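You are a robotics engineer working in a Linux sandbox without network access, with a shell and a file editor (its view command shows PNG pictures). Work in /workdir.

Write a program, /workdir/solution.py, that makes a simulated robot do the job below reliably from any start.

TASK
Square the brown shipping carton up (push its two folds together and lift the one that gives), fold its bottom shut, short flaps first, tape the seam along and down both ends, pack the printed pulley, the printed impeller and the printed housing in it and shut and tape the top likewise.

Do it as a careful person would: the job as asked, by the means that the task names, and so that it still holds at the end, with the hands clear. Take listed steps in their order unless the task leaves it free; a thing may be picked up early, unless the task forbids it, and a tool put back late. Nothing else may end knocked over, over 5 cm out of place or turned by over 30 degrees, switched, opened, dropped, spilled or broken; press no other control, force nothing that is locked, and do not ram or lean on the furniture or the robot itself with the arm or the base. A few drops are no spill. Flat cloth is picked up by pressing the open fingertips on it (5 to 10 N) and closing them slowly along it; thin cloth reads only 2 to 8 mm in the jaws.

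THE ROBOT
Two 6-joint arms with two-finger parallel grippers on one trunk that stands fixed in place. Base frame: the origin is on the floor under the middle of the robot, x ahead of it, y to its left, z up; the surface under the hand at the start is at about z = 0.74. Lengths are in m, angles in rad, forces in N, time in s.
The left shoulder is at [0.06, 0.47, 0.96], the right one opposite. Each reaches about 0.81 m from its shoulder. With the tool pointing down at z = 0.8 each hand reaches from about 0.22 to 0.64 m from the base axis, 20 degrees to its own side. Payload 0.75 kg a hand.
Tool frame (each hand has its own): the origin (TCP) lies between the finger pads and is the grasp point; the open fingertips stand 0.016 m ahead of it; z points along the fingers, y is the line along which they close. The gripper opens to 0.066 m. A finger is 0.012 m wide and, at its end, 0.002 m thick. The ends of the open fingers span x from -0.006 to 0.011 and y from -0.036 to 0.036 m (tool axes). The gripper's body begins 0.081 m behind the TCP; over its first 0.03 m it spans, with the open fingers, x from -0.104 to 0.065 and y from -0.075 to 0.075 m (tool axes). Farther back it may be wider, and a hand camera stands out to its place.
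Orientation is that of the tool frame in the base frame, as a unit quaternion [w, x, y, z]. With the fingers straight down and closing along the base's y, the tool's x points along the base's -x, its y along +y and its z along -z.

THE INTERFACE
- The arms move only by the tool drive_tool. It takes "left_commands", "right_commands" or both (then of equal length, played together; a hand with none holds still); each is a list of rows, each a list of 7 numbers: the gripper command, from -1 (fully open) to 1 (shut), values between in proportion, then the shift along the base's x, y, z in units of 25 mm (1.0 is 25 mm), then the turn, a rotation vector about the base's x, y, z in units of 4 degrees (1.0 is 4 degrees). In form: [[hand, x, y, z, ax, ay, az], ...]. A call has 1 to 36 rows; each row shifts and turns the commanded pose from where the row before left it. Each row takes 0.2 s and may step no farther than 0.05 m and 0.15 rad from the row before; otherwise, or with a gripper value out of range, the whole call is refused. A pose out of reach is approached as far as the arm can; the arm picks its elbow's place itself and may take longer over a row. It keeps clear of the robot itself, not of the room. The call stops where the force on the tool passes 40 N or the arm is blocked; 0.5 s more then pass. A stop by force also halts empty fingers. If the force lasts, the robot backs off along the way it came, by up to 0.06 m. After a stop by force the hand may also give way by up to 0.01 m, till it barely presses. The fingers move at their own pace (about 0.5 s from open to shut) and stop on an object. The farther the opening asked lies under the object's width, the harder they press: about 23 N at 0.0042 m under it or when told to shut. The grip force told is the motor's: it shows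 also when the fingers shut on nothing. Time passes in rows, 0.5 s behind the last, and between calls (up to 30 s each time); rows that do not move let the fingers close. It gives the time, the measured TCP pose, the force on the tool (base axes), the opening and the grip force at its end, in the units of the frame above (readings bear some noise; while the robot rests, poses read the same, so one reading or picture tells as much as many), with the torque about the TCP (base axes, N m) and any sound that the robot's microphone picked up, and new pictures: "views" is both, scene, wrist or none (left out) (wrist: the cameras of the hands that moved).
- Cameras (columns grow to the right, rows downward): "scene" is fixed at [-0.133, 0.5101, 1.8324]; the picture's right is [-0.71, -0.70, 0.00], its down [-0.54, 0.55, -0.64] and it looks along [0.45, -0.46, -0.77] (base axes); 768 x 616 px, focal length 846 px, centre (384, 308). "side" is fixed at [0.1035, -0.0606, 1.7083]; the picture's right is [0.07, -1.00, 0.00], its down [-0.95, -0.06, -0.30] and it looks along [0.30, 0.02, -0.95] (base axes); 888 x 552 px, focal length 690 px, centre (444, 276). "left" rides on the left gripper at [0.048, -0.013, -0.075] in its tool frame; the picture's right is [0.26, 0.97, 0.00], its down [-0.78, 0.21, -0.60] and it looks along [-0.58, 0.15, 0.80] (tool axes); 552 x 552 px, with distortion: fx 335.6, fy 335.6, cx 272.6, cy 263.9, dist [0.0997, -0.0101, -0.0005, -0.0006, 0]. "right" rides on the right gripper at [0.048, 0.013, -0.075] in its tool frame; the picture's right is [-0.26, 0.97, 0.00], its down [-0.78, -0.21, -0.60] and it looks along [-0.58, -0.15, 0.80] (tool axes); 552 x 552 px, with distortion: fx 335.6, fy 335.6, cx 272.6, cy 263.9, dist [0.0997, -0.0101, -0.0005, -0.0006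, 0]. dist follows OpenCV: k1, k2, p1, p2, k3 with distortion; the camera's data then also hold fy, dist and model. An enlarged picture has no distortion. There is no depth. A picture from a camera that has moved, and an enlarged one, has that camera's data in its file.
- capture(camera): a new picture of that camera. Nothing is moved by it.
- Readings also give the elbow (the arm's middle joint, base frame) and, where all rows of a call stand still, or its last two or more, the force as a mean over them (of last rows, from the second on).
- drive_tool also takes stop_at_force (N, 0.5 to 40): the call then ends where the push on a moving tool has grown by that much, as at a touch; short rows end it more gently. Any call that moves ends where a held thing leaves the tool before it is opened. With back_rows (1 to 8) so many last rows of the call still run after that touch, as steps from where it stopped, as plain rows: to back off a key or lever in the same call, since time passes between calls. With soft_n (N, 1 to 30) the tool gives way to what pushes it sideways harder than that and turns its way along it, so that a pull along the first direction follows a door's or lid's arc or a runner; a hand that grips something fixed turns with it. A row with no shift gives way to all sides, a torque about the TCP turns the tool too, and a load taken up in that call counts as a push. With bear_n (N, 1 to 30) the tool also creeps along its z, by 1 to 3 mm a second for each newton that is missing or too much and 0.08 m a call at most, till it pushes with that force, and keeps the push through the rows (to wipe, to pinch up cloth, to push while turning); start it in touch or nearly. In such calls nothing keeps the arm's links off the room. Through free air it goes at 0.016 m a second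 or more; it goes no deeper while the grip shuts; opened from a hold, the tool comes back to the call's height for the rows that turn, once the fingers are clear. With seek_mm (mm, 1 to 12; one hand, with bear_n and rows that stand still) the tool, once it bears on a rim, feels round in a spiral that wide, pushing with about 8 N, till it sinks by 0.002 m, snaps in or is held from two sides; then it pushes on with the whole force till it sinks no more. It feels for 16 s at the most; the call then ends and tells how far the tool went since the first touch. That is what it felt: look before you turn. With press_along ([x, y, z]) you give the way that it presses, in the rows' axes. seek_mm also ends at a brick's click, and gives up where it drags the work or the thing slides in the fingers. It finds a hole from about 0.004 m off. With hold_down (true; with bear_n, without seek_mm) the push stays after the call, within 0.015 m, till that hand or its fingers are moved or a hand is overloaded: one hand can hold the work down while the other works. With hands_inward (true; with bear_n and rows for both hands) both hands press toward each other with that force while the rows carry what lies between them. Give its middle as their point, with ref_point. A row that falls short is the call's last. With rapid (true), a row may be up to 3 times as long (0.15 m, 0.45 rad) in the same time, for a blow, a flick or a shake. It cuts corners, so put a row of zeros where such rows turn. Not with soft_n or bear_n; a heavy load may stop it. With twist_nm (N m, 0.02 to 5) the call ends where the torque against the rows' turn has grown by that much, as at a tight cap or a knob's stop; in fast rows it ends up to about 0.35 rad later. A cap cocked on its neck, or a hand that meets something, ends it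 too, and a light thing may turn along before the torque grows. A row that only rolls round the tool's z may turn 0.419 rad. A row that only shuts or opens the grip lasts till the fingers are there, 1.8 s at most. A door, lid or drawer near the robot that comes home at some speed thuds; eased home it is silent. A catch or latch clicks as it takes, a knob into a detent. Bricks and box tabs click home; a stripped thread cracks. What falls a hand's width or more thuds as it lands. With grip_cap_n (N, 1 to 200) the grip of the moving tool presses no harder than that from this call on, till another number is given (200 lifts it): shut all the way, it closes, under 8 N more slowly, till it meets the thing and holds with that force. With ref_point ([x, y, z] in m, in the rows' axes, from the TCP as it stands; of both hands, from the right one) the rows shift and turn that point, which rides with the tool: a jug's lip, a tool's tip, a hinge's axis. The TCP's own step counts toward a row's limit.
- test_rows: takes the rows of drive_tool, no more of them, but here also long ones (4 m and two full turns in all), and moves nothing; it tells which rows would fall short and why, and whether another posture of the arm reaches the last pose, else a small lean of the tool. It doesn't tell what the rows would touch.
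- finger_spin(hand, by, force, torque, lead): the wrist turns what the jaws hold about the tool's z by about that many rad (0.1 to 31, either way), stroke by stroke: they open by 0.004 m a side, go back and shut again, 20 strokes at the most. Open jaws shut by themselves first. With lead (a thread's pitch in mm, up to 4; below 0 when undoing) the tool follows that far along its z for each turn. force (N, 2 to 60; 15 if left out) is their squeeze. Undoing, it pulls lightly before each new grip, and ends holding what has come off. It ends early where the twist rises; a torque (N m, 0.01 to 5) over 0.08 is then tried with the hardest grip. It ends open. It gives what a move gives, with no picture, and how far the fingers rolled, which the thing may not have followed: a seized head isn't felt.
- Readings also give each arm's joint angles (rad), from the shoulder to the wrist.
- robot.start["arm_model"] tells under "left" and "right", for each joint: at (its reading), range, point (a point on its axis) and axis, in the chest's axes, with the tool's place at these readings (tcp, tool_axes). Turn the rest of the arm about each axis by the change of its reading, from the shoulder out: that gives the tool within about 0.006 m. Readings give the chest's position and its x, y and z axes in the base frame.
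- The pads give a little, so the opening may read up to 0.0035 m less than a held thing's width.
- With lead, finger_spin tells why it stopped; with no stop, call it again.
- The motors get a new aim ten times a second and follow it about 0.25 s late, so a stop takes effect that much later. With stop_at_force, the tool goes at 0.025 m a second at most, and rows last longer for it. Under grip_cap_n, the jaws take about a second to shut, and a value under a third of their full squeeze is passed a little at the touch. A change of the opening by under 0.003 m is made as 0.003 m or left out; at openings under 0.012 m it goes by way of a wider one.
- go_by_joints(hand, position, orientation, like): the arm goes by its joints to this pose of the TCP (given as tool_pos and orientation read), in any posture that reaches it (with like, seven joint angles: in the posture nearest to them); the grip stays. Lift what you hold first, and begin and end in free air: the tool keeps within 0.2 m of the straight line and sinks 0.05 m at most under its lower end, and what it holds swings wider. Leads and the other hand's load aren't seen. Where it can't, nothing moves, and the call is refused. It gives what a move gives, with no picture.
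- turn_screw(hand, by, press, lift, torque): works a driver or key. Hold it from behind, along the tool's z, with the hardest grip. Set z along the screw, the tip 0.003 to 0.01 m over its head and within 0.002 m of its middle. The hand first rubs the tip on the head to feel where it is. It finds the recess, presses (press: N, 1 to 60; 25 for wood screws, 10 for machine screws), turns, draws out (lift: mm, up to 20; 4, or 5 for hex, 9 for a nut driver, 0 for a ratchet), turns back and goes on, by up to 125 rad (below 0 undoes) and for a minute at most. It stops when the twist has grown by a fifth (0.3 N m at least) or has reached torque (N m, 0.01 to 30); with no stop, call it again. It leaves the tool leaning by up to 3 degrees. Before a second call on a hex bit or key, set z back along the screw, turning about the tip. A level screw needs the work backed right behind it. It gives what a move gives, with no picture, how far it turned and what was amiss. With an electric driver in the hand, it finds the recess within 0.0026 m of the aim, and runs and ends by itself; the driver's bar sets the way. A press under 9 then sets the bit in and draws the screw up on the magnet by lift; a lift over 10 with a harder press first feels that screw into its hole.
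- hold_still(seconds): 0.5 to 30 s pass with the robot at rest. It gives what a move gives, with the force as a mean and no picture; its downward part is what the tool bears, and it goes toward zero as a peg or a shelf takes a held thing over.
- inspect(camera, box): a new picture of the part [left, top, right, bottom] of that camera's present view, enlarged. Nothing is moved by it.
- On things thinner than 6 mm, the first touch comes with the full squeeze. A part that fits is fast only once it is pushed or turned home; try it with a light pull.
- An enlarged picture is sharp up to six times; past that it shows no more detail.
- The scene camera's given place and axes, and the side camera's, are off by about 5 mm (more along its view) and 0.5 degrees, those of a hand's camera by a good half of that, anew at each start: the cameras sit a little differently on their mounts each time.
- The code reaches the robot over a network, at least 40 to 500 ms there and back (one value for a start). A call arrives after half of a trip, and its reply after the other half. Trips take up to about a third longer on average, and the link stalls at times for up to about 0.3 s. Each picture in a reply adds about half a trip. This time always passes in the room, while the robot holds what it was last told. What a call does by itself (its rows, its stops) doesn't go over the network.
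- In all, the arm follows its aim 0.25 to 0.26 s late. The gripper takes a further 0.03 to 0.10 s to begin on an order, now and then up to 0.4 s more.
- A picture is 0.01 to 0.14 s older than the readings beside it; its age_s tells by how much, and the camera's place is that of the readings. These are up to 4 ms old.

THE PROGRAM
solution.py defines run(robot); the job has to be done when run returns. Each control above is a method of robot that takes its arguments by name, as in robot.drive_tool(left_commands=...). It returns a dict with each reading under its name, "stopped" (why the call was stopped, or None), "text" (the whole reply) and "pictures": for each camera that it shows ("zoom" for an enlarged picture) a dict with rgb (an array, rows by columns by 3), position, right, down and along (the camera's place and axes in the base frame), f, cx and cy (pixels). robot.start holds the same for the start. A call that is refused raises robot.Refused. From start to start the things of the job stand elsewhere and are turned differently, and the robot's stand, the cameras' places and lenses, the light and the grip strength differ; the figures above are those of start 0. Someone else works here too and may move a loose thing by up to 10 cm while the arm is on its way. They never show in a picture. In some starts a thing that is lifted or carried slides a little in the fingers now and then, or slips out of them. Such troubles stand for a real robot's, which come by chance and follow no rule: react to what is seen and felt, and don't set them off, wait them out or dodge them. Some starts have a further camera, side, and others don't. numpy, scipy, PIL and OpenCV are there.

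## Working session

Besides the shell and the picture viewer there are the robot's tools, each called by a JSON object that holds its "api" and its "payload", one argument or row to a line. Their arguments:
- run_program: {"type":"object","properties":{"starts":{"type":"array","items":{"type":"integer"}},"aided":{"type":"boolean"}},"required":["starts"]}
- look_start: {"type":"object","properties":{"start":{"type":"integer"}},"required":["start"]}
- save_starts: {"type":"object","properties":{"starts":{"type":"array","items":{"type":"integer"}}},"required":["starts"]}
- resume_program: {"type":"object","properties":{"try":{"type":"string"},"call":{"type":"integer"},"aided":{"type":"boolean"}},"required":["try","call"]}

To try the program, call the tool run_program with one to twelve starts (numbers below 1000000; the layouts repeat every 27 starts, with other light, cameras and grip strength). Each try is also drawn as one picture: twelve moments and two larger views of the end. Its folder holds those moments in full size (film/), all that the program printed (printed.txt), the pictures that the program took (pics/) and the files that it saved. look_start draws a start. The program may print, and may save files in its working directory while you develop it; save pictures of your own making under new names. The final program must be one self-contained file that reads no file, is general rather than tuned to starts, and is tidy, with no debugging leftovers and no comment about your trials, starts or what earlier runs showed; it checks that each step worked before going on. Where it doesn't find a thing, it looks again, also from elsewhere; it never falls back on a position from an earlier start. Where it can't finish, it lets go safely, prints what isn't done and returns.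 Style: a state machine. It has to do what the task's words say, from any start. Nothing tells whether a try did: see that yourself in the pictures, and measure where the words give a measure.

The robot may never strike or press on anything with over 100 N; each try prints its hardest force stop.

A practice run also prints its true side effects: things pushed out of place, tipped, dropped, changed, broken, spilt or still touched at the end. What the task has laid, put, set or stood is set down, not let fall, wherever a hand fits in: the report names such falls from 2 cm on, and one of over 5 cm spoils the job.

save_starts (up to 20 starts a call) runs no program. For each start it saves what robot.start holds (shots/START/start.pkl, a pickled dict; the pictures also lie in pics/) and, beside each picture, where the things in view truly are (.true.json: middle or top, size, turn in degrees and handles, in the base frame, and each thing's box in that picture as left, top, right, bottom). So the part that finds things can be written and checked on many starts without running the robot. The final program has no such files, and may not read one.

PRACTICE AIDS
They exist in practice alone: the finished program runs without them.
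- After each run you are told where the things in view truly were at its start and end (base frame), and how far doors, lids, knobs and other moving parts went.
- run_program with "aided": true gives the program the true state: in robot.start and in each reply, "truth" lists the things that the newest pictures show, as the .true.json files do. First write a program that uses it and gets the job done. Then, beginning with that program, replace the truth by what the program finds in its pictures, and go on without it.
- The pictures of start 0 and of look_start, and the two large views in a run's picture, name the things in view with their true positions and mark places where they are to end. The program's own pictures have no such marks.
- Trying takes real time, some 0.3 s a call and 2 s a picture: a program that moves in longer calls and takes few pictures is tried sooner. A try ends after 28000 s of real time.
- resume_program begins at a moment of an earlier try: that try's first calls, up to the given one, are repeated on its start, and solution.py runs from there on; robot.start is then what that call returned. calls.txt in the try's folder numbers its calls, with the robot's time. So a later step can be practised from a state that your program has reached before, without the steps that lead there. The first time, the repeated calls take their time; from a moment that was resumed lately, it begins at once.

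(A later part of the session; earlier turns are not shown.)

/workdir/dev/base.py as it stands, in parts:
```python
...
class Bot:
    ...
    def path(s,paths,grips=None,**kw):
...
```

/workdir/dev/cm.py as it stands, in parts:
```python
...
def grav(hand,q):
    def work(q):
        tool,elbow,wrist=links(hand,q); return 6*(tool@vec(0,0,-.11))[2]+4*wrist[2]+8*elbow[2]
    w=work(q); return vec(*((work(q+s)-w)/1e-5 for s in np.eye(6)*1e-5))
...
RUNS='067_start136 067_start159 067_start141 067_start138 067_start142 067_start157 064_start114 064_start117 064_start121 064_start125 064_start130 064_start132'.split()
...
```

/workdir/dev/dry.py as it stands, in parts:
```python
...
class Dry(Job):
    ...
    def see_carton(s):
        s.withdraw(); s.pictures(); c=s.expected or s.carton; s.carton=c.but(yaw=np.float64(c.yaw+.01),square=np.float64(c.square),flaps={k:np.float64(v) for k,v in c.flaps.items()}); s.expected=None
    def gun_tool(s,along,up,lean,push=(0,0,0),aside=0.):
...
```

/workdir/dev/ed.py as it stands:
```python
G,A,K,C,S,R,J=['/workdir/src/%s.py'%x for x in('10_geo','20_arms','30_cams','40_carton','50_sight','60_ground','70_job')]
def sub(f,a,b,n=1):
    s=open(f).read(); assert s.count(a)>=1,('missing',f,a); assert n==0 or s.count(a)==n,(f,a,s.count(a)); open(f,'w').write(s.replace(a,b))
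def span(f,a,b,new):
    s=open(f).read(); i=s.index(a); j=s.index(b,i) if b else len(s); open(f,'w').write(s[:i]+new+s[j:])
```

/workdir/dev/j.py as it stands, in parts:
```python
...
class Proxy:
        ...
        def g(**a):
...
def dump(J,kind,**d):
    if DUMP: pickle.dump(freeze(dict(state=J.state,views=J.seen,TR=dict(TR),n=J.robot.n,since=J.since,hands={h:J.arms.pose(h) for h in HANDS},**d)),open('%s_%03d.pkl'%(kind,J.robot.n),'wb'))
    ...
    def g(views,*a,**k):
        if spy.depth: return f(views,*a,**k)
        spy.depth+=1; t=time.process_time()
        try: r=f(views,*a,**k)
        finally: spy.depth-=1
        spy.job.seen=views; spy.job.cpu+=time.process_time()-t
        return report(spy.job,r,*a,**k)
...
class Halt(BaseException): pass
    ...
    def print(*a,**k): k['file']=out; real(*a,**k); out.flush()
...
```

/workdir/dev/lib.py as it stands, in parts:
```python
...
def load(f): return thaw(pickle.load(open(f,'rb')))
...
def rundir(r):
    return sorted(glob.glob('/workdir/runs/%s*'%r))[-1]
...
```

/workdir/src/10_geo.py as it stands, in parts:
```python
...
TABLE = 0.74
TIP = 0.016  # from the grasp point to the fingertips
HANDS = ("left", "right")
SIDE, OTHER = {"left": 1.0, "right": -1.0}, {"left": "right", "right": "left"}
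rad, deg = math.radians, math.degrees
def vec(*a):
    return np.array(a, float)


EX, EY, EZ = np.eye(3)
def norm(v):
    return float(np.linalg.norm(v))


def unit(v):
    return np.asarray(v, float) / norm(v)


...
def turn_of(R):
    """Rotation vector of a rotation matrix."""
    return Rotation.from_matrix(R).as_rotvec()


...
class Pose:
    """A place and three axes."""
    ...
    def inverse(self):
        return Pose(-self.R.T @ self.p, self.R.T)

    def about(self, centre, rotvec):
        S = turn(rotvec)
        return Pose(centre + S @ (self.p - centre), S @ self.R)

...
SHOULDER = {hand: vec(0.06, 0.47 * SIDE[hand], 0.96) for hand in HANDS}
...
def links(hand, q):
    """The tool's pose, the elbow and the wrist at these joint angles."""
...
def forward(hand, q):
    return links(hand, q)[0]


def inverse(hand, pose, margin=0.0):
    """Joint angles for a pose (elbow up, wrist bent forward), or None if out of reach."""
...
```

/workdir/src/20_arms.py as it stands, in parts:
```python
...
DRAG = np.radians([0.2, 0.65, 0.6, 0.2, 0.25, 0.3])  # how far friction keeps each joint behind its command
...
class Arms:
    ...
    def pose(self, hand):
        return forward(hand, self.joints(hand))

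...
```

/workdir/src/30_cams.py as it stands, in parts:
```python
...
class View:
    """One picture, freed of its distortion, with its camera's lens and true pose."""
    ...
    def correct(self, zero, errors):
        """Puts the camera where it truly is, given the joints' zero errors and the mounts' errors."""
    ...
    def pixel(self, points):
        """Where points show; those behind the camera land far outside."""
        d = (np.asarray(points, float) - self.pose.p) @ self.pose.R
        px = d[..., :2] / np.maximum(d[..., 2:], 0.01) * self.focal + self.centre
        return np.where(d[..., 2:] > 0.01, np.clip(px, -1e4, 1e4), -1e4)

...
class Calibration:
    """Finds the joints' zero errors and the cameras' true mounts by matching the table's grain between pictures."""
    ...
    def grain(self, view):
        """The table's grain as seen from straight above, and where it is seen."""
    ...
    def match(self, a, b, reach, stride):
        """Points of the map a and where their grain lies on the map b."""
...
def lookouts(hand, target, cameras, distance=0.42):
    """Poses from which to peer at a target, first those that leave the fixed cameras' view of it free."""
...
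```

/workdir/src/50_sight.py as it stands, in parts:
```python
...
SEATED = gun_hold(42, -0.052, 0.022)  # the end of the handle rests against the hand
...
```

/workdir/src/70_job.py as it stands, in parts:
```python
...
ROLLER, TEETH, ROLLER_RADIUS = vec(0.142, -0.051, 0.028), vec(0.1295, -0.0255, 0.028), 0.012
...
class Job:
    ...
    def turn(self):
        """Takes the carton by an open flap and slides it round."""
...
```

{"api": "run_program", "payload": {
  "starts": [136,141,142,159],
  "aided": true
}}

```text
start 136: the program ran to its end; ended at 168 s after 153 calls; force stops 0; side effects: none; picture: runs/068_start136/film.png
truly, at the start (base frame, m): brown shipping carton middle [0.42, -0.045, 0.742], turned -90.0 degrees; printed pulley middle [0.415, 0.139, 0.755], turned -135.0 degrees; brown shipping carton inside top [0.375, -0.045, 0.818], turned -90.0 degrees; printed impeller middle [0.436, 0.26, 0.754], turned 36.0 degrees; printed housing middle [0.33, 0.195, 0.757], turned -102.0 degrees; brown shipping carton left bottom flap middle [0.335, -0.01, 0.748], turned to 0.0 degrees (shut 90.0, open 0.0); brown shipping carton front bottom flap middle [0.331, -0.045, 0.742], turned to 0.0 degrees (shut 90.0, open 0.0); brown shipping carton back bottom flap middle [0.331, -0.195, 0.751], turned to 0.0 degrees (shut 90.0, open 0.0); brown shipping carton left wall middle [0.42, -0.01, 0.748], turned to 2.0 degrees (shut 90.0, open 0.0); brown shipping carton right bottom flap middle [0.335, -0.23, 0.744], turned to -0.0 degrees (shut 90.0, open 0.0); brown shipping carton back wall middle [0.42, -0.195, 0.751], turned to 178.0 degrees (shut 90.0, open 0.0); brown shipping carton right wall middle [0.42, -0.23, 0.744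], turned to 2.0 degrees (shut 90.0, open 0.0); brown shipping carton left top flap middle [0.505, -0.01, 0.748], turned to 0.0 degrees (shut 90.0, open 0.0); brown shipping carton front top flap middle [0.509, -0.045, 0.742], turned to 0.0 degrees (shut 90.0, open 0.0); brown shipping carton back top flap middle [0.509, -0.195, 0.751], turned to 0.0 degrees (shut 90.0, open 0.0); brown shipping carton right top flap middle [0.505, -0.23, 0.744], turned to -0.0 degrees (shut 90.0, open 0.0)
truly, at the end (base frame, m): brown shipping carton middle [0.42, -0.045, 0.742], turned -90.0 degrees; printed pulley middle [0.415, 0.139, 0.755], turned -135.0 degrees; brown shipping carton inside top [0.375, -0.045, 0.818], turned -90.0 degrees; printed impeller middle [0.436, 0.26, 0.754], turned 36.0 degrees; printed housing middle [0.33, 0.195, 0.757], turned -102.0 degrees; thumb nut middle [0.474, 0.637, 0.834], turned -90.0 degrees; blue tape gun middle [0.474, -0.435, 0.769], turned 8.0 degrees; idler lever middle [0.472, 0.678, 0.811], turned -90.0 degrees; extruder cover middle [0.49, 0.68, 0.831], turned -90.0 degrees; worn drive gear middle [0.49, 0.68, 0.808], turned 90.0 degrees; brown shipping carton right bottom flap middle [0.335, -0.23, 0.744], turned to -0.0 degrees (shut 90.0, open 0.0)
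truly, parts that move: brown shipping carton left bottom flap turns from 90 (shut) to 0 (open) degrees: 0 at the start, 0 to 0 on the way, 0 at the end; brown shipping carton front bottom flap turns from 90 (shut) to 0 (open) degrees: 0 at the start, 0 to 0 on the way, 0 at the end; brown shipping carton back bottom flap turns from 90 (shut) to 0 (open) degrees: 0 at the start, 0 to 0 on the way, 0 at the end; brown shipping carton left wall turns from 90 (shut) to 0 (open) degrees: 2 at the start, 2 to 2 on the way, 2 at the end; brown shipping carton right bottom flap turns from 90 (shut) to 0 (open) degrees: -0 at the start, -0 to -0 on the way, -0 at the end; brown shipping carton back wall turns from 90 (shut) to 0 (open) degrees: 178 at the start, 178 to 178 on the way, 178 at the end; brown shipping carton right wall turns from 90 (shut) to 0 (open) degrees: 2 at the start, 2 to 2 on the way, 2 at the end; brown shipping carton left top flap turns from 90 (shut) to 0 (open) degrees: 0 at the start, 0 to 0 on the way, 0 at the end

start 141: the program ran to its end; ended at 157 s after 154 calls; force stops 0; side effects: none; picture: runs/068_start141/film.png
truly, at the start (base frame, m): brown shipping carton middle [0.341, -0.196, 0.742], turned -88.0 degrees; printed pulley middle [0.315, 0.016, 0.755], turned -24.0 degrees; brown shipping carton inside top [0.296, -0.198, 0.818], turned -88.0 degrees; printed impeller middle [0.503, 0.063, 0.754], turned 159.0 degrees; printed housing middle [0.609, -0.134, 0.757], turned -112.0 degrees; brown shipping carton back top flap middle [0.434, -0.343, 0.751], turned to 0.0 degrees (shut 90.0, open 0.0); brown shipping carton back wall middle [0.345, -0.346, 0.751], turned to 178.0 degrees (shut 90.0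, open 0.0); brown shipping carton front top flap middle [0.429, -0.194, 0.742], turned to 0.0 degrees (shut 90.0, open 0.0); brown shipping carton back bottom flap middle [0.256, -0.349, 0.751], turned to 0.0 degrees (shut 90.0, open 0.0); brown shipping carton left top flap middle [0.424, -0.159, 0.748], turned to 0.0 degrees (shut 90.0, open 0.0); brown shipping carton left wall middle [0.339, -0.161, 0.748], turned to 2.0 degrees (shut 90.0, open 0.0); brown shipping carton front bottom flap middle [0.252, -0.199, 0.742], turned to 0.0 degrees (shut 90.0, open 0.0); brown shipping carton left bottom flap middle [0.255, -0.164, 0.748], turned to 0.0 degrees (shut 90.0, open 0.0); blue tape gun middle [0.577, -0.667, 0.769], turned 8.0 degrees; leaflet middle [0.796, -0.254, 0.873], turned -94.0 degrees
truly, at the end (base frame, m): brown shipping carton middle [0.341, -0.196, 0.742], turned -88.0 degrees; printed pulley middle [0.315, 0.016, 0.755], turned -24.0 degrees; brown shipping carton inside top [0.296, -0.198, 0.818], turned -88.0 degrees; printed impeller middle [0.503, 0.063, 0.754], turned 159.0 degrees; printed housing middle [0.609, -0.134, 0.757], turned -112.0 degrees; thumb nut middle [0.474, 0.437, 0.834], turned -90.0 degrees; extruder cover middle [0.49, 0.48, 0.831], turned -90.0 degrees; idler lever middle [0.472, 0.478, 0.811], turned -90.0 degrees; brown shipping carton back bottom flap middle [0.256, -0.349, 0.751], turned to 0.0 degrees (shut 90.0, open 0.0); brown shipping carton back wall middle [0.345, -0.346, 0.751], turned to 178.0 degrees (shut 90.0, open 0.0); brown shipping carton back top flap middle [0.434, -0.343, 0.751], turned to 0.0 degrees (shut 90.0, open 0.0); brown shipping carton front bottom flap middle [0.252, -0.199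, 0.742], turned to 0.0 degrees (shut 90.0, open 0.0)
truly, parts that move: brown shipping carton back top flap turns from 90 (shut) to 0 (open) degrees: 0 at the start, 0 to 0 on the way, 0 at the end; brown shipping carton back wall turns from 90 (shut) to 0 (open) degrees: 178 at the start, 178 to 178 on the way, 178 at the end; brown shipping carton front top flap turns from 90 (shut) to 0 (open) degrees: 0 at the start, 0 to 0 on the way, 0 at the end; brown shipping carton back bottom flap turns from 90 (shut) to 0 (open) degrees: 0 at the start, 0 to 0 on the way, 0 at the end; brown shipping carton left top flap turns from 90 (shut) to 0 (open) degrees: 0 at the start, 0 to 0 on the way, 0 at the end; brown shipping carton left wall turns from 90 (shut) to 0 (open) degrees: 2 at the start, 2 to 2 on the way, 2 at the end; brown shipping carton front bottom flap turns from 90 (shut) to 0 (open) degrees: 0 at the start, 0 to 0 on the way, 0 at the end; brown shipping carton left bottom flap turns from 90 (shut) to 0 (open) degrees: 0 at the start, 0 to 0 on the way, 0 at the end

start 142: the program ran to its end; ended at 150 s after 153 calls; force stops 0; side effects: none; picture: runs/068_start142/film.png
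truly, at the start (base frame, m): brown shipping carton middle [0.38, -0.184, 0.742], turned -110.0 degrees; printed pulley middle [0.32, 0.052, 0.755], turned -162.0 degrees; brown shipping carton inside top [0.338, -0.169, 0.818], turned -110.0 degrees; printed impeller middle [0.424, 0.144, 0.754], turned 61.0 degrees; printed housing middle [0.417, 0.045, 0.757], turned 117.0 degrees; brown shipping carton left bottom flap middle [0.312, -0.122, 0.748], turned to 0.0 degrees (shut 90.0, open 0.0); brown shipping carton left wall middle [0.392, -0.151, 0.748], turned to 2.0 degrees (shut 90.0, open 0.0); brown shipping carton back wall middle [0.33, -0.325, 0.751], turned to 178.0 degrees (shut 90.0, open 0.0); brown shipping carton front bottom flap middle [0.297, -0.154, 0.742], turned to 0.0 degrees (shut 90.0, open 0.0); brown shipping carton back top flap middle [0.414, -0.355, 0.751], turned to 0.0 degrees (shut 90.0, open 0.0); brown shipping carton front top flap middle [0.464, -0.214, 0.742], turned to 0.0 degrees (shut 90.0, open 0.0); brown shipping carton left top flap middle [0.472, -0.179, 0.748], turned to 0.0 degrees (shut 90.0, open 0.0); brown shipping carton back bottom flap middle [0.246, -0.295, 0.751], turned to 0.0 degrees (shut 90.0, open 0.0); brown shipping carton right wall middle [0.318, -0.358, 0.744], turned to 2.0 degrees (shut 90.0, open 0.0); brown shipping carton right top flap middle [0.398, -0.387, 0.744], turned to -0.0 degrees (shut 90.0, open 0.0); brown shipping carton right bottom flap middle [0.238, -0.329, 0.744], turned to -0.0 degrees (shut 90.0, open 0.0)
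truly, at the end (base frame, m): printed pulley middle [0.32, 0.052, 0.755], turned -162.0 degrees; brown shipping carton inside top [0.338, -0.169, 0.818], turned -110.0 degrees; printed impeller middle [0.424, 0.144, 0.754], turned 61.0 degrees; printed housing middle [0.417, 0.045, 0.757], turned 117.0 degrees; thumb nut middle [0.424, 0.537, 0.834], turned -90.0 degrees; extruder cover middle [0.44, 0.58, 0.831], turned -90.0 degrees; idler lever middle [0.422, 0.578, 0.811], turned -90.0 degrees; worn drive gear middle [0.44, 0.58, 0.808], turned 90.0 degrees; brown shipping carton right wall middle [0.318, -0.358, 0.744], turned to 2.0 degrees (shut 90.0, open 0.0); brown shipping carton right bottom flap middle [0.238, -0.329, 0.744], turned to -0.0 degrees (shut 90.0, open 0.0); brown shipping carton back wall middle [0.33, -0.325, 0.751], turned to 178.0 degrees (shut 90.0, open 0.0); blue tape gun middle [0.439, -0.512, 0.769], turned 19.0 degrees; brown shipping carton right top flap middle [0.398, -0.387, 0.744], turned to -0.0 degrees (shut 90.0, open 0.0); brown shipping carton back bottom flap middle [0.246, -0.295, 0.751], turned to 0.0 degrees (shut 90.0, open 0.0); brown shipping carton back top flap middle [0.414, -0.355, 0.751], turned to 0.0 degrees (shut 90.0, open 0.0); red scrap tray middle [0.49, 0.33, 0.754], turned -90.0 degrees
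truly, parts that move: brown shipping carton left bottom flap turns from 90 (shut) to 0 (open) degrees: 0 at the start, 0 to 0 on the way, 0 at the end; brown shipping carton left wall turns from 90 (shut) to 0 (open) degrees: 2 at the start, 2 to 2 on the way, 2 at the end; brown shipping carton back wall turns from 90 (shut) to 0 (open) degrees: 178 at the start, 178 to 178 on the way, 178 at the end; brown shipping carton front bottom flap turns from 90 (shut) to 0 (open) degrees: 0 at the start, 0 to 0 on the way, 0 at the end; brown shipping carton back top flap turns from 90 (shut) to 0 (open) degrees: 0 at the start, 0 to 0 on the way, 0 at the end; brown shipping carton front top flap turns from 90 (shut) to 0 (open) degrees: 0 at the start, 0 to 0 on the way, 0 at the end; brown shipping carton left top flap turns from 90 (shut) to 0 (open) degrees: 0 at the start, 0 to 0 on the way, 0 at the end; brown shipping carton back bottom flap turns from 90 (shut) to 0 (open) degrees: 0 at the start, 0 to 0 on the way, 0 at the end

start 159: the program ran to its end; ended at 149 s after 153 calls; force stops 0; side effects: none; picture: runs/068_start159/film.png
truly, at the start (base frame, m): brown shipping carton middle [0.418, -0.142, 0.742], turned -69.0 degrees; printed pulley middle [0.634, -0.069, 0.755], turned 80.0 degrees; brown shipping carton inside top [0.377, -0.158, 0.818], turned -69.0 degrees; printed impeller middle [0.485, 0.178, 0.754], turned -154.0 degrees; printed housing middle [0.352, 0.07, 0.757], turned 36.0 degrees; brown shipping carton front bottom flap middle [0.336, -0.174, 0.742], turned to 0.0 degrees (shut 90.0, open 0.0); brown shipping carton left bottom flap middle [0.327, -0.14, 0.748], turned to 0.0 degrees (shut 90.0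, open 0.0); brown shipping carton back bottom flap middle [0.39, -0.314, 0.751], turned to 0.0 degrees (shut 90.0, open 0.0); brown shipping carton left wall middle [0.406, -0.109, 0.748], turned to 2.0 degrees (shut 90.0, open 0.0); brown shipping carton back wall middle [0.472, -0.282, 0.751], turned to 178.0 degrees (shut 90.0, open 0.0); brown shipping carton right bottom flap middle [0.406, -0.345, 0.744], turned to -0.0 degrees (shut 90.0, open 0.0); brown shipping carton right wall middle [0.485, -0.315, 0.744], turned to 2.0 degrees (shut 90.0, open 0.0); brown shipping carton front top flap middle [0.501, -0.11, 0.742], turned to 0.0 degrees (shut 90.0, open 0.0); brown shipping carton left top flap middle [0.485, -0.079, 0.748], turned to 0.0 degrees (shut 90.0, open 0.0); brown shipping carton back top flap middle [0.555, -0.25, 0.751], turned to 0.0 degrees (shut 90.0, open 0.0); brown shipping carton right top flap middle [0.564, -0.284, 0.744], turned to -0.0 degrees (shut 90.0, open 0.0)
truly, at the end (base frame, m): brown shipping carton middle [0.418, -0.142, 0.742], turned -69.0 degrees; printed pulley middle [0.634, -0.069, 0.755], turned 80.0 degrees; brown shipping carton inside top [0.377, -0.158, 0.818], turned -69.0 degrees; printed impeller middle [0.485, 0.178, 0.754], turned -154.0 degrees; printed housing middle [0.352, 0.07, 0.757], turned 36.0 degrees; thumb nut middle [0.524, 0.487, 0.834], turned -90.0 degrees; idler lever middle [0.522, 0.528, 0.811], turned -90.0 degrees; extruder cover middle [0.54, 0.53, 0.831], turned -90.0 degrees; brown shipping carton right bottom flap middle [0.406, -0.345, 0.744], turned to -0.0 degrees (shut 90.0, open 0.0); brown shipping carton back bottom flap middle [0.39, -0.314, 0.751], turned to 0.0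 degrees (shut 90.0, open 0.0); blue tape gun middle [0.482, -0.601, 0.769], turned 10.0 degrees; brown shipping carton right wall middle [0.485, -0.315, 0.744], turned to 2.0 degrees (shut 90.0, open 0.0); brown shipping carton back wall middle [0.472, -0.282, 0.751], turned to 178.0 degrees (shut 90.0, open 0.0)
truly, parts that move: brown shipping carton front bottom flap turns from 90 (shut) to 0 (open) degrees: 0 at the start, 0 to 0 on the way, 0 at the end; brown shipping carton left bottom flap turns from 90 (shut) to 0 (open) degrees: 0 at the start, 0 to 0 on the way, 0 at the end; brown shipping carton back bottom flap turns from 90 (shut) to 0 (open) degrees: 0 at the start, 0 to 0 on the way, 0 at the end; brown shipping carton left wall turns from 90 (shut) to 0 (open) degrees: 2 at the start, 2 to 2 on the way, 2 at the end; brown shipping carton back wall turns from 90 (shut) to 0 (open) degrees: 178 at the start, 178 to 178 on the way, 178 at the end; brown shipping carton right bottom flap turns from 90 (shut) to 0 (open) degrees: -0 at the start, -0 to -0 on the way, -0 at the end; brown shipping carton right wall turns from 90 (shut) to 0 (open) degrees: 2 at the start, 2 to 2 on the way, 2 at the end; brown shipping carton front top flap turns from 90 (shut) to 0 (open) degrees: 0 at the start, 0 to 0 on the way, 0 at the end
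```

```bash
cd /workdir; cat > dev/ties2.py <<'P'
exec(open('/workdir/dev/lib.py').read())
class FA(Arms):
    def __init__(s): s.zero={h:np.zeros(6) for h in HANDS}
def kinviews(run):
    A=FA(); views=[]
    for h,p,r,lead,truth in pickle.load(open(rundir(run)+'/kin.pkl','rb')):
        A.reading=r; p['rgb']=cv2.imdecode(p['rgb'],1); v=View(h,p,A); v.lead=lead; v.truth=truth; v.reading=r; views.append(v)
    return views
if __name__=='__main__':
  for run in sys.argv[1:]:
    views=kinviews(run); c=Calibration(views[:12]+views[-2:]); c.run(); maps=[]
    for v in views:
        v.correct(c.zero,c.errors); g,cov=c.grain(v); maps.append((g.astype(np.float16),cov.astype(np.float16))); v.layers={}
    small=np.array([(m[1][::16,::16]>.85).ravel() for m in maps]).astype(np.float32); O=small@small.T; np.fill_diagonal(O,0); rng=np.random.default_rng(0); pairs=set()
    for i in range(len(views)):
        cand=np.nonzero(O[i]>.35*O[i].max())[0]
        for j in [*rng.choice(cand,min(len(cand),9),replace=False),len(views)-1]: 
            if i!=j: pairs.add((max(i,j),min(i,j)))
    ties=[]
    for i,j in sorted(pairs):
        p=c.match([m.astype(np.float32) for m in maps[i]],[m.astype(np.float32) for m in maps[j]],12,26)
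        if p is not None: p=p[::2]; ties.append((i,views[i].pixel(p[:,0]),j,views[j].pixel(p[:,1])))
    V=[dict(name=v.name,told=(v.told.p,v.told.R),joints=v.joints,mount=(v.mount.p,v.mount.R) if v.name in HANDS else None,focal=v.focal,centre=v.centre,pose=(v.pose.p,v.pose.R),lead=v.lead,truth=v.truth,reading=v.reading) for v in views]
    pickle.dump((V,ties,c.values,c.names),open('/tmp/ties_%s.pkl'%run,'wb')); print(run,len(ties),sum(len(t[1]) for t in ties))
P
export OMP_NUM_THREADS=1; time (python dev/ties2.py 068_start136 068_start141 & python dev/ties2.py 068_start142 068_start159; wait)
sed -i "s/^RUNS=.*/RUNS=os.environ.get('RUNS','068_start136 068_start141 068_start142 068_start159').split()/" dev/cm.py
time (python dev/cm.py none flex play dir & python dev/cm.py scale lens table base; wait)
```

```text
068_start142 896 8198
068_start159 905 8681
068_start136 886 8234
068_start141 907 9221
none                   0.93 1.03 1.08 0.90
scale                  0.92 0.85 0.93 0.84
flex                   0.92 0.90 0.93 0.86
lens                   0.91 1.01 1.06 0.88
play                   0.92 0.99 0.99 0.89
table                  0.92 0.88 0.86 0.89
dir                    0.92 1.01 1.04 0.88
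base                   0.85 0.80 0.85 0.80
real	1m39.812s
user	3m2.870s
sys	0m5.481s

real	2m7.818s
user	3m56.518s
sys	0m0.849s
```

```bash
cd /workdir; cat > dev/km.py <<'P'
exec(open('/workdir/dev/cm.py').read().split("if __name__")[0])
def frames(hand,q):
    s=-SIDE[hand]; R1=turn(EZ*s*q[0]); tool,elbow,wrist=links(hand,q); fa=R1@turn(EY*(q[1]+q[2]-math.pi/2)); R4=fa@turn(EX*s*q[3]); R5=R4@turn(EY*q[4])
    return [Pose(SHOULDER[hand],np.eye(3)),Pose(SHOULDER[hand],R1),Pose(SHOULDER[hand],R1@turn(EY*q[1])),Pose(elbow,fa),Pose(wrist,R4),Pose(wrist,R5),tool],[(SHOULDER[hand],EZ*s),(SHOULDER[hand],R1@EY),(elbow,R1@EY),(wrist,fa@EX*s),(wrist,R4@EY),(wrist,R5@EX*s)]
def linearise(run):
    V,ties,v0,names=pickle.load(open('/tmp/ties_%s.pkl'%run,'rb')); n=len(V); C=[Pose(*v['pose']) for v in V]; C0=list(C)
    def pts(i,px,P):
        d=np.column_stack([(px-V[i]['centre'])/V[i]['focal'],np.ones(len(px))])@P.R.T; t=(TABLE-P.p[2])/d[:,2:]; X=d*t
        Jm=np.zeros((len(px),2,6))
        for k in range(6):
            m=np.tile(np.eye(3)[k],(len(px),1)) if k<3 else np.cross(np.eye(3)[k-3],X); Jm[:,:,k]=(m-X*m[:,2:]/X[:,2:])[:,:2]
        return (P.p+X)[:,:2],Jm
    for it in range(8):
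        H=np.zeros((6*n,6*n)); g=np.zeros(6*n); R=[]
        for i,a,j,b in ties:
            (A,Ja),(B,Jb)=pts(i,a,C[i]),pts(j,b,C[j]); r=A-B; R.append(r); w=1/(1+(r**2).sum(1)/(.0015 if it>1 else .005)**2)/.001**2
            Jm=np.concatenate([Ja,-Jb],2); ix=np.r_[6*i:6*i+6,6*j:6*j+6]; H[np.ix_(ix,ix)]+=np.einsum('n,nai,naj->ij',w,Jm,Jm); g[ix]+=np.einsum('n,nai,na->i',w,Jm,r)
        dev=np.concatenate([np.r_[c.p-c0.p,turn_of(c.R@c0.R.T)] for c,c0 in zip(C,C0)]); W=np.tile([1/.01**2]*3+[1/.02**2]*3,n)
        # the scale is held, so that shrinking does not pay
        S=np.concatenate([np.r_[c.p-vec(.45,0,TABLE),0,0,0] for c in C0]); S/=norm(S)
        d=-np.linalg.solve(H+np.diag(W)+1e12*np.outer(S,S),g+W*dev+1e12*S*(S@dev)).reshape(-1,6); C=[Pose(c.p+x[:3],turn(x[3:])@c.R) for c,x in zip(C,d)]
    return dict(V=V,C=[(c.p,c.R) for c in C],H=H,res=np.median(np.abs(np.concatenate(R)))*1e3,v0=v0,names=names)
if __name__=='__main__':
  for run in RUNS: L=linearise(run); print(run,L['res']); pickle.dump(L,open('/tmp/lin_%s.pkl'%run,'wb'))
P
export OMP_NUM_THREADS=1; time python dev/km.py
cat > dev/km2.py <<'P'
exec(open('/workdir/dev/km.py').read().split("if __name__")[0])
def problem(run):
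    L=pickle.load(open('/tmp/lin_%s.pkl'%run,'rb')); V=L['V']; n=len(V); C=[Pose(*c) for c in L['C']]; Z=dict(zip(HANDS,L['v0'].reshape(-1,6))); y=np.zeros((n,6)); F={}
    def add(key,i,d,sig): F.setdefault(key,[np.zeros((n,6)),sig])[0][i]=d
    for i,v in enumerate(V):
        h=v['name']; c=C[i]
        tw=lambda p,a: np.r_[np.cross(a,c.p-p),a]
        for k in range(3): add(('cam',h,k),i,np.r_[c.R[:,k],0,0,0],.003 if h in HANDS else .005); add(('cam',h,k+3),i,np.r_[0,0,0,c.R[:,k]],.005 if h in HANDS else .009)
        add(('gauge',0,0),i,np.r_[EX,0,0,0],1); add(('gauge',0,1),i,np.r_[EY,0,0,0],1); add(('gauge',0,2),i,tw(vec(.45,0,0),EZ),1); add(('gauge',0,3),i,np.r_[c.p-vec(.45,0,TABLE),0,0,0],1)
        add(('table',0,0),i,np.r_[EZ,0,0,0],.01); add(('table',0,1),i,tw(vec(.45,0,TABLE),EX),.01); add(('table',0,2),i,tw(vec(.45,0,TABLE),EY),.01)
        base=Pose(*v['told'])
        if h in HANDS:
            q=v['joints'][h]+Z[h]; base=forward(h,q)@Pose(*v['mount']); fr,ax=frames(h,q); T=grav(h,q); off=np.zeros(6)
            for j in range(6):
                t=tw(*ax[j]); off+=t*Z[h][j]
                for nm,f,s in(('zero',1,[.02,.01,.01,.05,.04,.05][j]),('gain',q[j]-rad([30,0,100,0,80,0][j]),.01),('sin',math.sin(q[j]),.01),('cos',math.cos(q[j]),.01),('sin2',math.sin(2*q[j]),.01),('cos2',math.cos(2*q[j]),.01),('flex',T[j],.03),('play',math.tanh(T[j]/.02),.01),('lead',v['lead'][h][j]/DRAG[j],.01)): add((nm,h,j),i,t*f,s)
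            for m,f in enumerate(fr[:6]):
                for k in range(3): add(('shift%d'%m,h,k),i,np.r_[f.R[:,k],0,0,0],.005); add(('tilt%d'%m,h,k),i,tw(f.p,f.R[:,k]),.01)
            y[i]=off
        y[i]+=np.r_[c.p-base.p,turn_of(c.R@base.R.T)]
    return L,y.ravel(),{k:(a.ravel(),s) for k,(a,s) in F.items()}
def solve(P,keys):
    L,y,F=P; A=np.array([F[k][0]*F[k][1] for k in keys]).T; HA=L['H']@A; x=np.linalg.solve(A.T@HA+np.eye(len(keys)),HA.T@y); r=y-A@x
    return r@L['H']@r+x@x,{k:xx*F[k][1] for k,xx in zip(keys,x)},r.reshape(-1,6)
if __name__=='__main__':
    PS=[problem(r) for r in RUNS]; all_=list(PS[0][2]); keys=[k for k in all_ if k[0] in('cam','gauge','zero')]; print('base',[round(solve(P,keys)[0]) for P in PS])
    groups=sorted({(k[0],k[2]) for k in all_ if k not in keys})
    for step in range(12):
        sc={g:sum(math.log(solve(P,keys+[k for k in all_ if (k[0],k[2])==g])[0]) for P in PS) for g in groups}; o=sorted(sc,key=sc.get); g=o[0]; groups.remove(g); new=[k for k in all_ if (k[0],k[2])==g]; keys+=new
        S=[solve(P,keys) for P in PS]; print(g,[round(s[0]) for s in S],[[round(s[1][k]*1e3,1) for k in new] for s in S],o[1:3])
P
time python dev/km2.py | sed 's/np.float64//g; s/[()]//g'
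```

```text
068_start136 0.48991050201832587
068_start141 0.3898907277745667
068_start142 0.4844248442248539
068_start159 0.4111904978491565
real	0m6.996s
user	0m6.912s
sys	0m0.064s
Traceback (most recent call last):
  File "/workdir/dev/km2.py", line 1, in <module>
    exec(open('/workdir/dev/km.py').read().split("if __name__")[0])
    ~~~~^^^^^^^^^^^^^^^^^^^^^^^^^^^^^^^^^^^^^^^^^^^^^^^^^^^^^^^^^^^
  File "<string>", line 1
    exec(open('/workdir/dev/cm.py').read().split("
                                                 ^
SyntaxError: unterminated string literal (detected at line 1)

real	0m0.030s
user	0m0.023s
sys	0m0.010s
```

```bash
cd /workdir; sed -i "1s/.*/exec(open('\/workdir\/dev\/km.py').read().rsplit('if __name__',1)[0])/" dev/km2.py; export OMP_NUM_THREADS=1; time python dev/km2.py | sed 's/np.float64//g; s/[()]//g'
```

```text
base [16030, 31933, 25990, 20132]
'tilt0', 1 [15230, 16738, 12873, 17083] [[-3.3, -0.4], [14.9, 6.3], [13.9, 8.6], [-6.7, 0.8]] ['shift0', 2, 'shift1', 2]
'tilt0', 0 [14621, 15375, 12363, 13583] [[-2.4, 1.5], [5.1, 0.9], [0.6, -2.6], [-2.3, -6.0]] ['shift2', 2, 'shift2', 0]
'shift0', 1 [12684, 15310, 11932, 13143] [[0.8, -5.9], [2.4, 1.3], [2.6, -0.4], [-0.8, 2.4]] ['shift2', 2, 'shift2', 0]
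'shift3', 0 [12037, 14597, 11551, 13037] [[1.3, 1.8], [1.8, 1.0], [-0.0, 1.6], [0.8, 0.4]] ['shift4', 0, 'cos2', 1]
'cos2', 1 [11696, 14315, 11092, 12805] [[-0.2, 2.3], [-0.5, -2.0], [-0.9, 2.4], [-0.3, -1.8]] ['cos', 1, 'cos2', 2]
'play', 1 [11020, 14300, 10772, 12761] [[-2.9, 0.9], [-0.2, -0.4], [1.2, 1.7], [-0.9, 0.1]] ['sin2', 3, 'play', 3]
'play', 3 [10651, 14194, 10652, 12452] [[0.0, -0.7], [-0.2, 0.3], [-0.2, -0.3], [-0.2, 0.6]] ['sin2', 3, 'tilt1', 0]
'play', 4 [10525, 14085, 10266, 12236] [[-0.3, 0.1], [0.3, -0.1], [-0.6, -0.0], [0.4, 0.0]] ['tilt1', 0, 'shift5', 0]
'cos', 3 [10312, 14084, 9910, 12081] [[1.5, -0.1], [-0.1, -0.0], [0.8, 2.0], [1.0, -0.7]] ['tilt1', 0, 'lead', 4]
'cos2', 3 [9500, 14068, 9829, 11968] [[-2.7, 6.4], [-0.6, -0.7], [2.0, -1.6], [-0.5, -2.1]] ['tilt1', 0, 'flex', 1]
'sin2', 1 [9310, 14047, 9504, 11641] [[-1.5, 0.4], [-0.1, 0.5], [-0.8, -2.5], [-1.1, -1.9]] ['tilt1', 0, 'flex', 1]
'tilt1', 0 [9249, 13895, 9166, 11299] [[0.9, -0.9], [0.8, -1.7], [-0.9, 3.3], [-0.6, 2.8]] ['lead', 4, 'lead', 1]
real	0m4.375s
user	0m4.296s
sys	0m0.080s
```

```bash
cd /workdir; python - <<'P'
exec(open('/workdir/dev/ed.py').read())
f='/workdir/dev/km2.py'
sub(f,"base=forward(h,q)@Pose(*v['mount']);","base=forward(h,q)@forward(h,v['joints'][h]).inverse()@base;")
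sub(f,"            y[i]=off\n","            y[i]=off\n            for k in range(3): add(('stand',0,k),i,np.r_[np.eye(3)[k],0,0,0],.01); add(('stand',0,k+3),i,tw(vec(0,0,.96),np.eye(3)[k]),.01)\n")
P
export OMP_NUM_THREADS=1; time python dev/km2.py | sed 's/np.float64//g; s/[()]//g'; python - <<'P'
exec(open('/workdir/dev/lib.py').read())
V=pickle.load(open('/tmp/lin_068_start141.pkl','rb'))['V']
for h in HANDS:
    M=[forward(h,v['joints'][h]).inverse()@Pose(*v['told']) for v in V if v['name']==h]
    print(h,np.mean([m.p for m in M],0)*1e3,np.std([m.p for m in M],0)*1e3,np.std([turn_of(m.R@M[0].R.T) for m in M],0)*1e3)
print({k:v for k,v in V[20]['reading'].items() if 'chest' in k or 'joint a' in k or 'orient' in k})
P
```

```text
base [6596, 16490, 14027, 7893]
'tilt0', 1 [5645, 2517, 3085, 4098] [[-3.7, -0.2], [14.3, 6.0], [13.4, 7.0], [-7.7, 0.1]] ['stand', 4, 'shift1', 2]
'tilt0', 0 [5235, 1567, 2906, 2020] [[-2.0, 1.3], [4.1, 1.2], [0.6, -1.5], [-1.3, -4.7]] ['stand', 3, 'table', 1]
'shift0', 1 [2705, 1525, 2227, 1732] [[1.6, -6.0], [2.2, 1.4], [2.7, -1.0], [-0.2, 2.4]] ['shift2', 2, 'shift2', 0]
'shift1', 2 [2703, 1357, 1874, 1624] [[-0.1, -0.1], [-0.8, -0.9], [-1.8, -0.4], [-0.9, -0.5]] ['shift0', 2, 'cos', 2]
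'shift1', 1 [2456, 1209, 1871, 1581] [[-0.7, 0.8], [-0.5, -0.5], [0.1, -0.1], [0.1, 0.5]] ['shift2', 1, 'shift3', 1]
'sin2', 2 [2309, 1209, 1834, 1435] [[-0.7, -0.4], [0.0, 0.0], [0.0, 0.4], [-0.4, -0.7]] ['cos', 1, 'cos2', 1]
'tilt2', 2 [2233, 1164, 1792, 1398] [[-0.6, -0.9], [0.4, 0.6], [-0.4, -0.7], [-0.3, -0.6]] ['shift2', 2, 'cos2', 3]
'shift4', 0 [2071, 1115, 1784, 1392] [[0.3, 1.4], [0.6, -0.0], [-0.1, -0.3], [0.2, 0.1]] ['shift3', 0, 'shift2', 2]
'play', 1 [2046, 1102, 1652, 1388] [[-0.5, -0.5], [0.3, -0.3], [1.2, 1.0], [0.3, -0.1]] ['cos2', 3, 'cos', 3]
'cos2', 3 [1909, 1082, 1650, 1382] [[0.3, 0.5], [-0.2, 0.1], [0.0, 0.1], [-0.1, -0.0]] ['cos', 3, 'sin2', 1]
'tilt2', 0 [1861, 1039, 1646, 1371] [[-0.0, 0.6], [0.6, 0.2], [0.2, -0.0], [0.1, 0.3]] ['tilt5', 2, 'shift5', 2]
'shift5', 2 [1805, 1021, 1624, 1364] [[-0.0, 0.6], [0.3, -0.0], [-0.2, 0.3], [0.2, -0.1]] ['lead', 1, 'tilt3', 2]
left [ 48.304 -12.959 -75.734] [0.448 0.42  0.333] [1.824 1.787 1.124]
right [ 48.125  12.996 -75.128] [0.982 0.939 0.41 ] [1.903 1.903 1.327]
{'left_orientation': [-0.032, 0.915, -0.38, 0.129], 'left_joint angles': [0.483, -0.168, 0.0, 2.072, -0.103, 0.984, 2.883], 'right_orientation': [0.049, 0.727, -0.685, 0.014], 'right_joint angles': [0.22, -0.11, 0.0, 1.847, -0.079, 1.47, -1.4], 'chest position': [0.0, 0.0001, 0.96], 'chest axes': [[1.0, 0.0, 0.0], [0.0, 1.0, 0.0], [0.0, 0.0, 1.0]]}
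real	0m5.283s
user	0m5.217s
sys	0m0.064s
```

```bash
cd /workdir; cat > dev/km3.py <<'P'
exec(open('/workdir/dev/km2.py').read().rsplit('if __name__',1)[0])
def true_pose(X,h,q):
    z=vec(*(X.get(('zero',h,j),0) for j in range(6))); P=forward(h,q+z)
    return P.about(SHOULDER[h],vec(*(X.get(('tilt0',h,k),0) for k in range(3))))+vec(*(X.get(('shift0',h,k),0) for k in range(3)))
def cam(X,h,told,q=None):
    P=told if q is None else true_pose(X,h,q)@forward(h,q).inverse()@told; e=vec(*(X.get(('cam',h,k),0) for k in range(6))); return P@Pose(e[:3],turn(e[3:]))
def keyset(P,base):
    ks=[k for k in P[2] if k[0] in('cam','gauge','zero')]
    if base: ks+=[k for k in P[2] if k[0]=='shift0' or k[0]=='tilt0' and k[2]<2]
    for k in ks:
        if k[0]=='shift0': P[2][k]=P[2][k][0],.0025
        if k[0]=='tilt0': P[2][k]=P[2][k][0],.007
    return ks
def errors(X,T,V,work):
    cams=[(h,forward(h,q)@Pose(*[v for v in V if v['name']==h][0]['mount']),q) for h in HANDS for q in [inverse(h,lookouts(h,vec(.39,0,.82),[vec(0,0,1.8)])[0])]]+[(v['name'],Pose(*v['told']),None) for v in V[-2:]]
    out={}
    for name,(h,q,c) in work.items():
        x=true_pose(T,h,q)@c; o=vec(*np.clip(x,(.3,-.5,.76),(.5,.4,.85))); A=np.zeros((3,3)); b=np.zeros(3)
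        for n,told,qq in cams:
            t,e=cam(T,n,told,qq),cam(X,n,told,qq); d=unit(e.R@(t.inverse()@o)); M=(np.eye(3)-np.outer(d,d))/norm(o-t.p); A+=M; b+=M@e.p
        shift=np.linalg.solve(A[:2,:2],b[:2]-A[:2,2]*o[2])-o[:2]
        out[name]=(x+np.r_[shift,0]-true_pose(X,h,q)@c)*1e3
    return out
L=pickle.load(open(rundir('067_start157')+'/log.pkl','rb')); RL=SEATED.inverse()@ROLLER
def at(n,h,c=EZ*TIP): return h,[l for l in L if l['n']<=n][-1]['aim'][h],c
WORK=dict(sqL=at(172,'left'),sqR=at(172,'right'),longL=at(256,'left'),longR=at(250,'right'),gun=at(278,'right'),far=at(290,'right',RL),seam=at(318,'right',RL),near=at(338,'right',RL),pick=at(413,'left'))
if __name__=='__main__':
  print(*WORK)
  for s in('136','141','142','159'):
    P=problem('068_start'+s); T=solve(P,keyset(P,1))[1]; print(s,'T',*[(h[0],[round(T[k]*1e3,1) for k in T if k[1]==h and k[0] in('shift0','tilt0')]) for h in HANDS])
    pickle.dump(linearise('067_start'+s),open('/tmp/lin_067_start%s.pkl'%s,'wb')) if not os.path.exists('/tmp/lin_067_start%s.pkl'%s) else 0
    Lq=pickle.load(open('/tmp/lin_067_start%s.pkl'%s,'rb'))
    for v in Lq['V']: v['lead']={h:np.zeros(6) for h in HANDS}
    pickle.dump(Lq,open('/tmp/lin_067_start%s.pkl'%s,'wb')); Q=problem('067_start'+s)
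    old=dict(zip([('zero',h,j) for h in HANDS for j in range(6)]+[('cam',n,k) for n in Lq['names'] for k in range(6)],Lq['v0']))
    for nm,X in(('old',old),('nobase',solve(Q,keyset(Q,0))[1]),('base',solve(Q,keyset(Q,1))[1])): print('  %-6s'%nm,*[e.round().astype(int) for e in errors(X,T,Lq['V'],WORK).values()])
P
python dev/km3.py | sed 's/np.float64//g; s/[()]//g; s/  */ /g; s/\[ /[/g'
```

```text
sqL sqR longL longR gun far seam near pick
136 T 'l', [0.1, -4.8, 3.1, -3.8, -0.1] 'r', [-3.3, 4.5, -4.4, 0.3, -0.1]
 old [-1 1 1] [-2 1 1] [0 2 2] [-1 -1 2] [-2 3 0] [-1 -3 3] [2 -3 3] [-1 -2 4] [1 -1 1]
 nobase [-1 1 1] [0 1 0] [-1 2 1] [0 -1 1] [-1 2 -1] [0 -3 1] [2 -3 2] [1 -2 3] [0 -1 1]
 base [0 0 0] [0 1 -1] [0 0 0] [0 0 0] [0 1 -2] [1 -1 0] [1 -1 0] [1 -1 1] [1 -1 1]
141 T 'l', [-0.8, 3.7, 0.6, 12.9, -0.8] 'r', [2.1, 1.6, 0.3, 4.9, -0.9]
 old [2 -2 -3] [2 0 -3] [1 -2 -3] [2 0 -3] [4 -3 -5] [3 1 -5] [1 0 -4] [2 -1 -2] [3 0 -3]
 nobase [2 -2 -3] [2 -2 -3] [2 -2 -4] [2 -1 -3] [5 -5 -4] [5 0 -4] [3 0 -3] [3 -2 0] [3 1 -3]
 base [0 0 -1] [0 0 1] [0 0 0] [0 0 1] [1 0 1] [0 0 1] [0 -1 1] [0 -1 0] [0 0 0]
142 T 'l', [2.8, -1.8, 2.2, 11.8, -1.8] 'r', [-3.6, -0.2, -1.0, 7.0, -0.4]
 old [3 -2 -3] [3 -1 -3] [2 0 -3] [2 1 -3] [6 -4 -4] [2 2 -5] [0 1 -3] [0 1 -3] [3 2 -3]
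 nobase [2 -1 -3] [3 -1 -2] [2 0 -3] [2 0 -2] [5 -3 -3] [1 2 -3] [-1 0 -2] [1 -1 -3] [3 2 -3]
 base [0 0 0] [0 0 0] [0 1 1] [0 0 0] [1 0 -1] [-2 0 0] [-2 0 0] [-2 0 -1] [0 0 0]
159 T 'l', [-2.0, -0.2, -1.0, -8.7, -0.9] 'r', [2.5, -5.6, 1.9, -0.6, -0.5]
 old [0 1 0] [1 1 0] [-1 -1 0] [0 1 0] [0 1 2] [-1 1 0] [-1 1 -1] [-1 1 -2] [-2 1 0]
 nobase [0 1 0] [0 1 1] [-1 0 0] [0 1 0] [0 2 2] [0 1 0] [0 1 0] [0 1 -1] [-2 1 0]
 base [0 0 0] [0 0 0] [0 0 0] [0 0 0] [0 0 0] [0 0 -1] [0 0 0] [0 1 0] [0 0 0]
```

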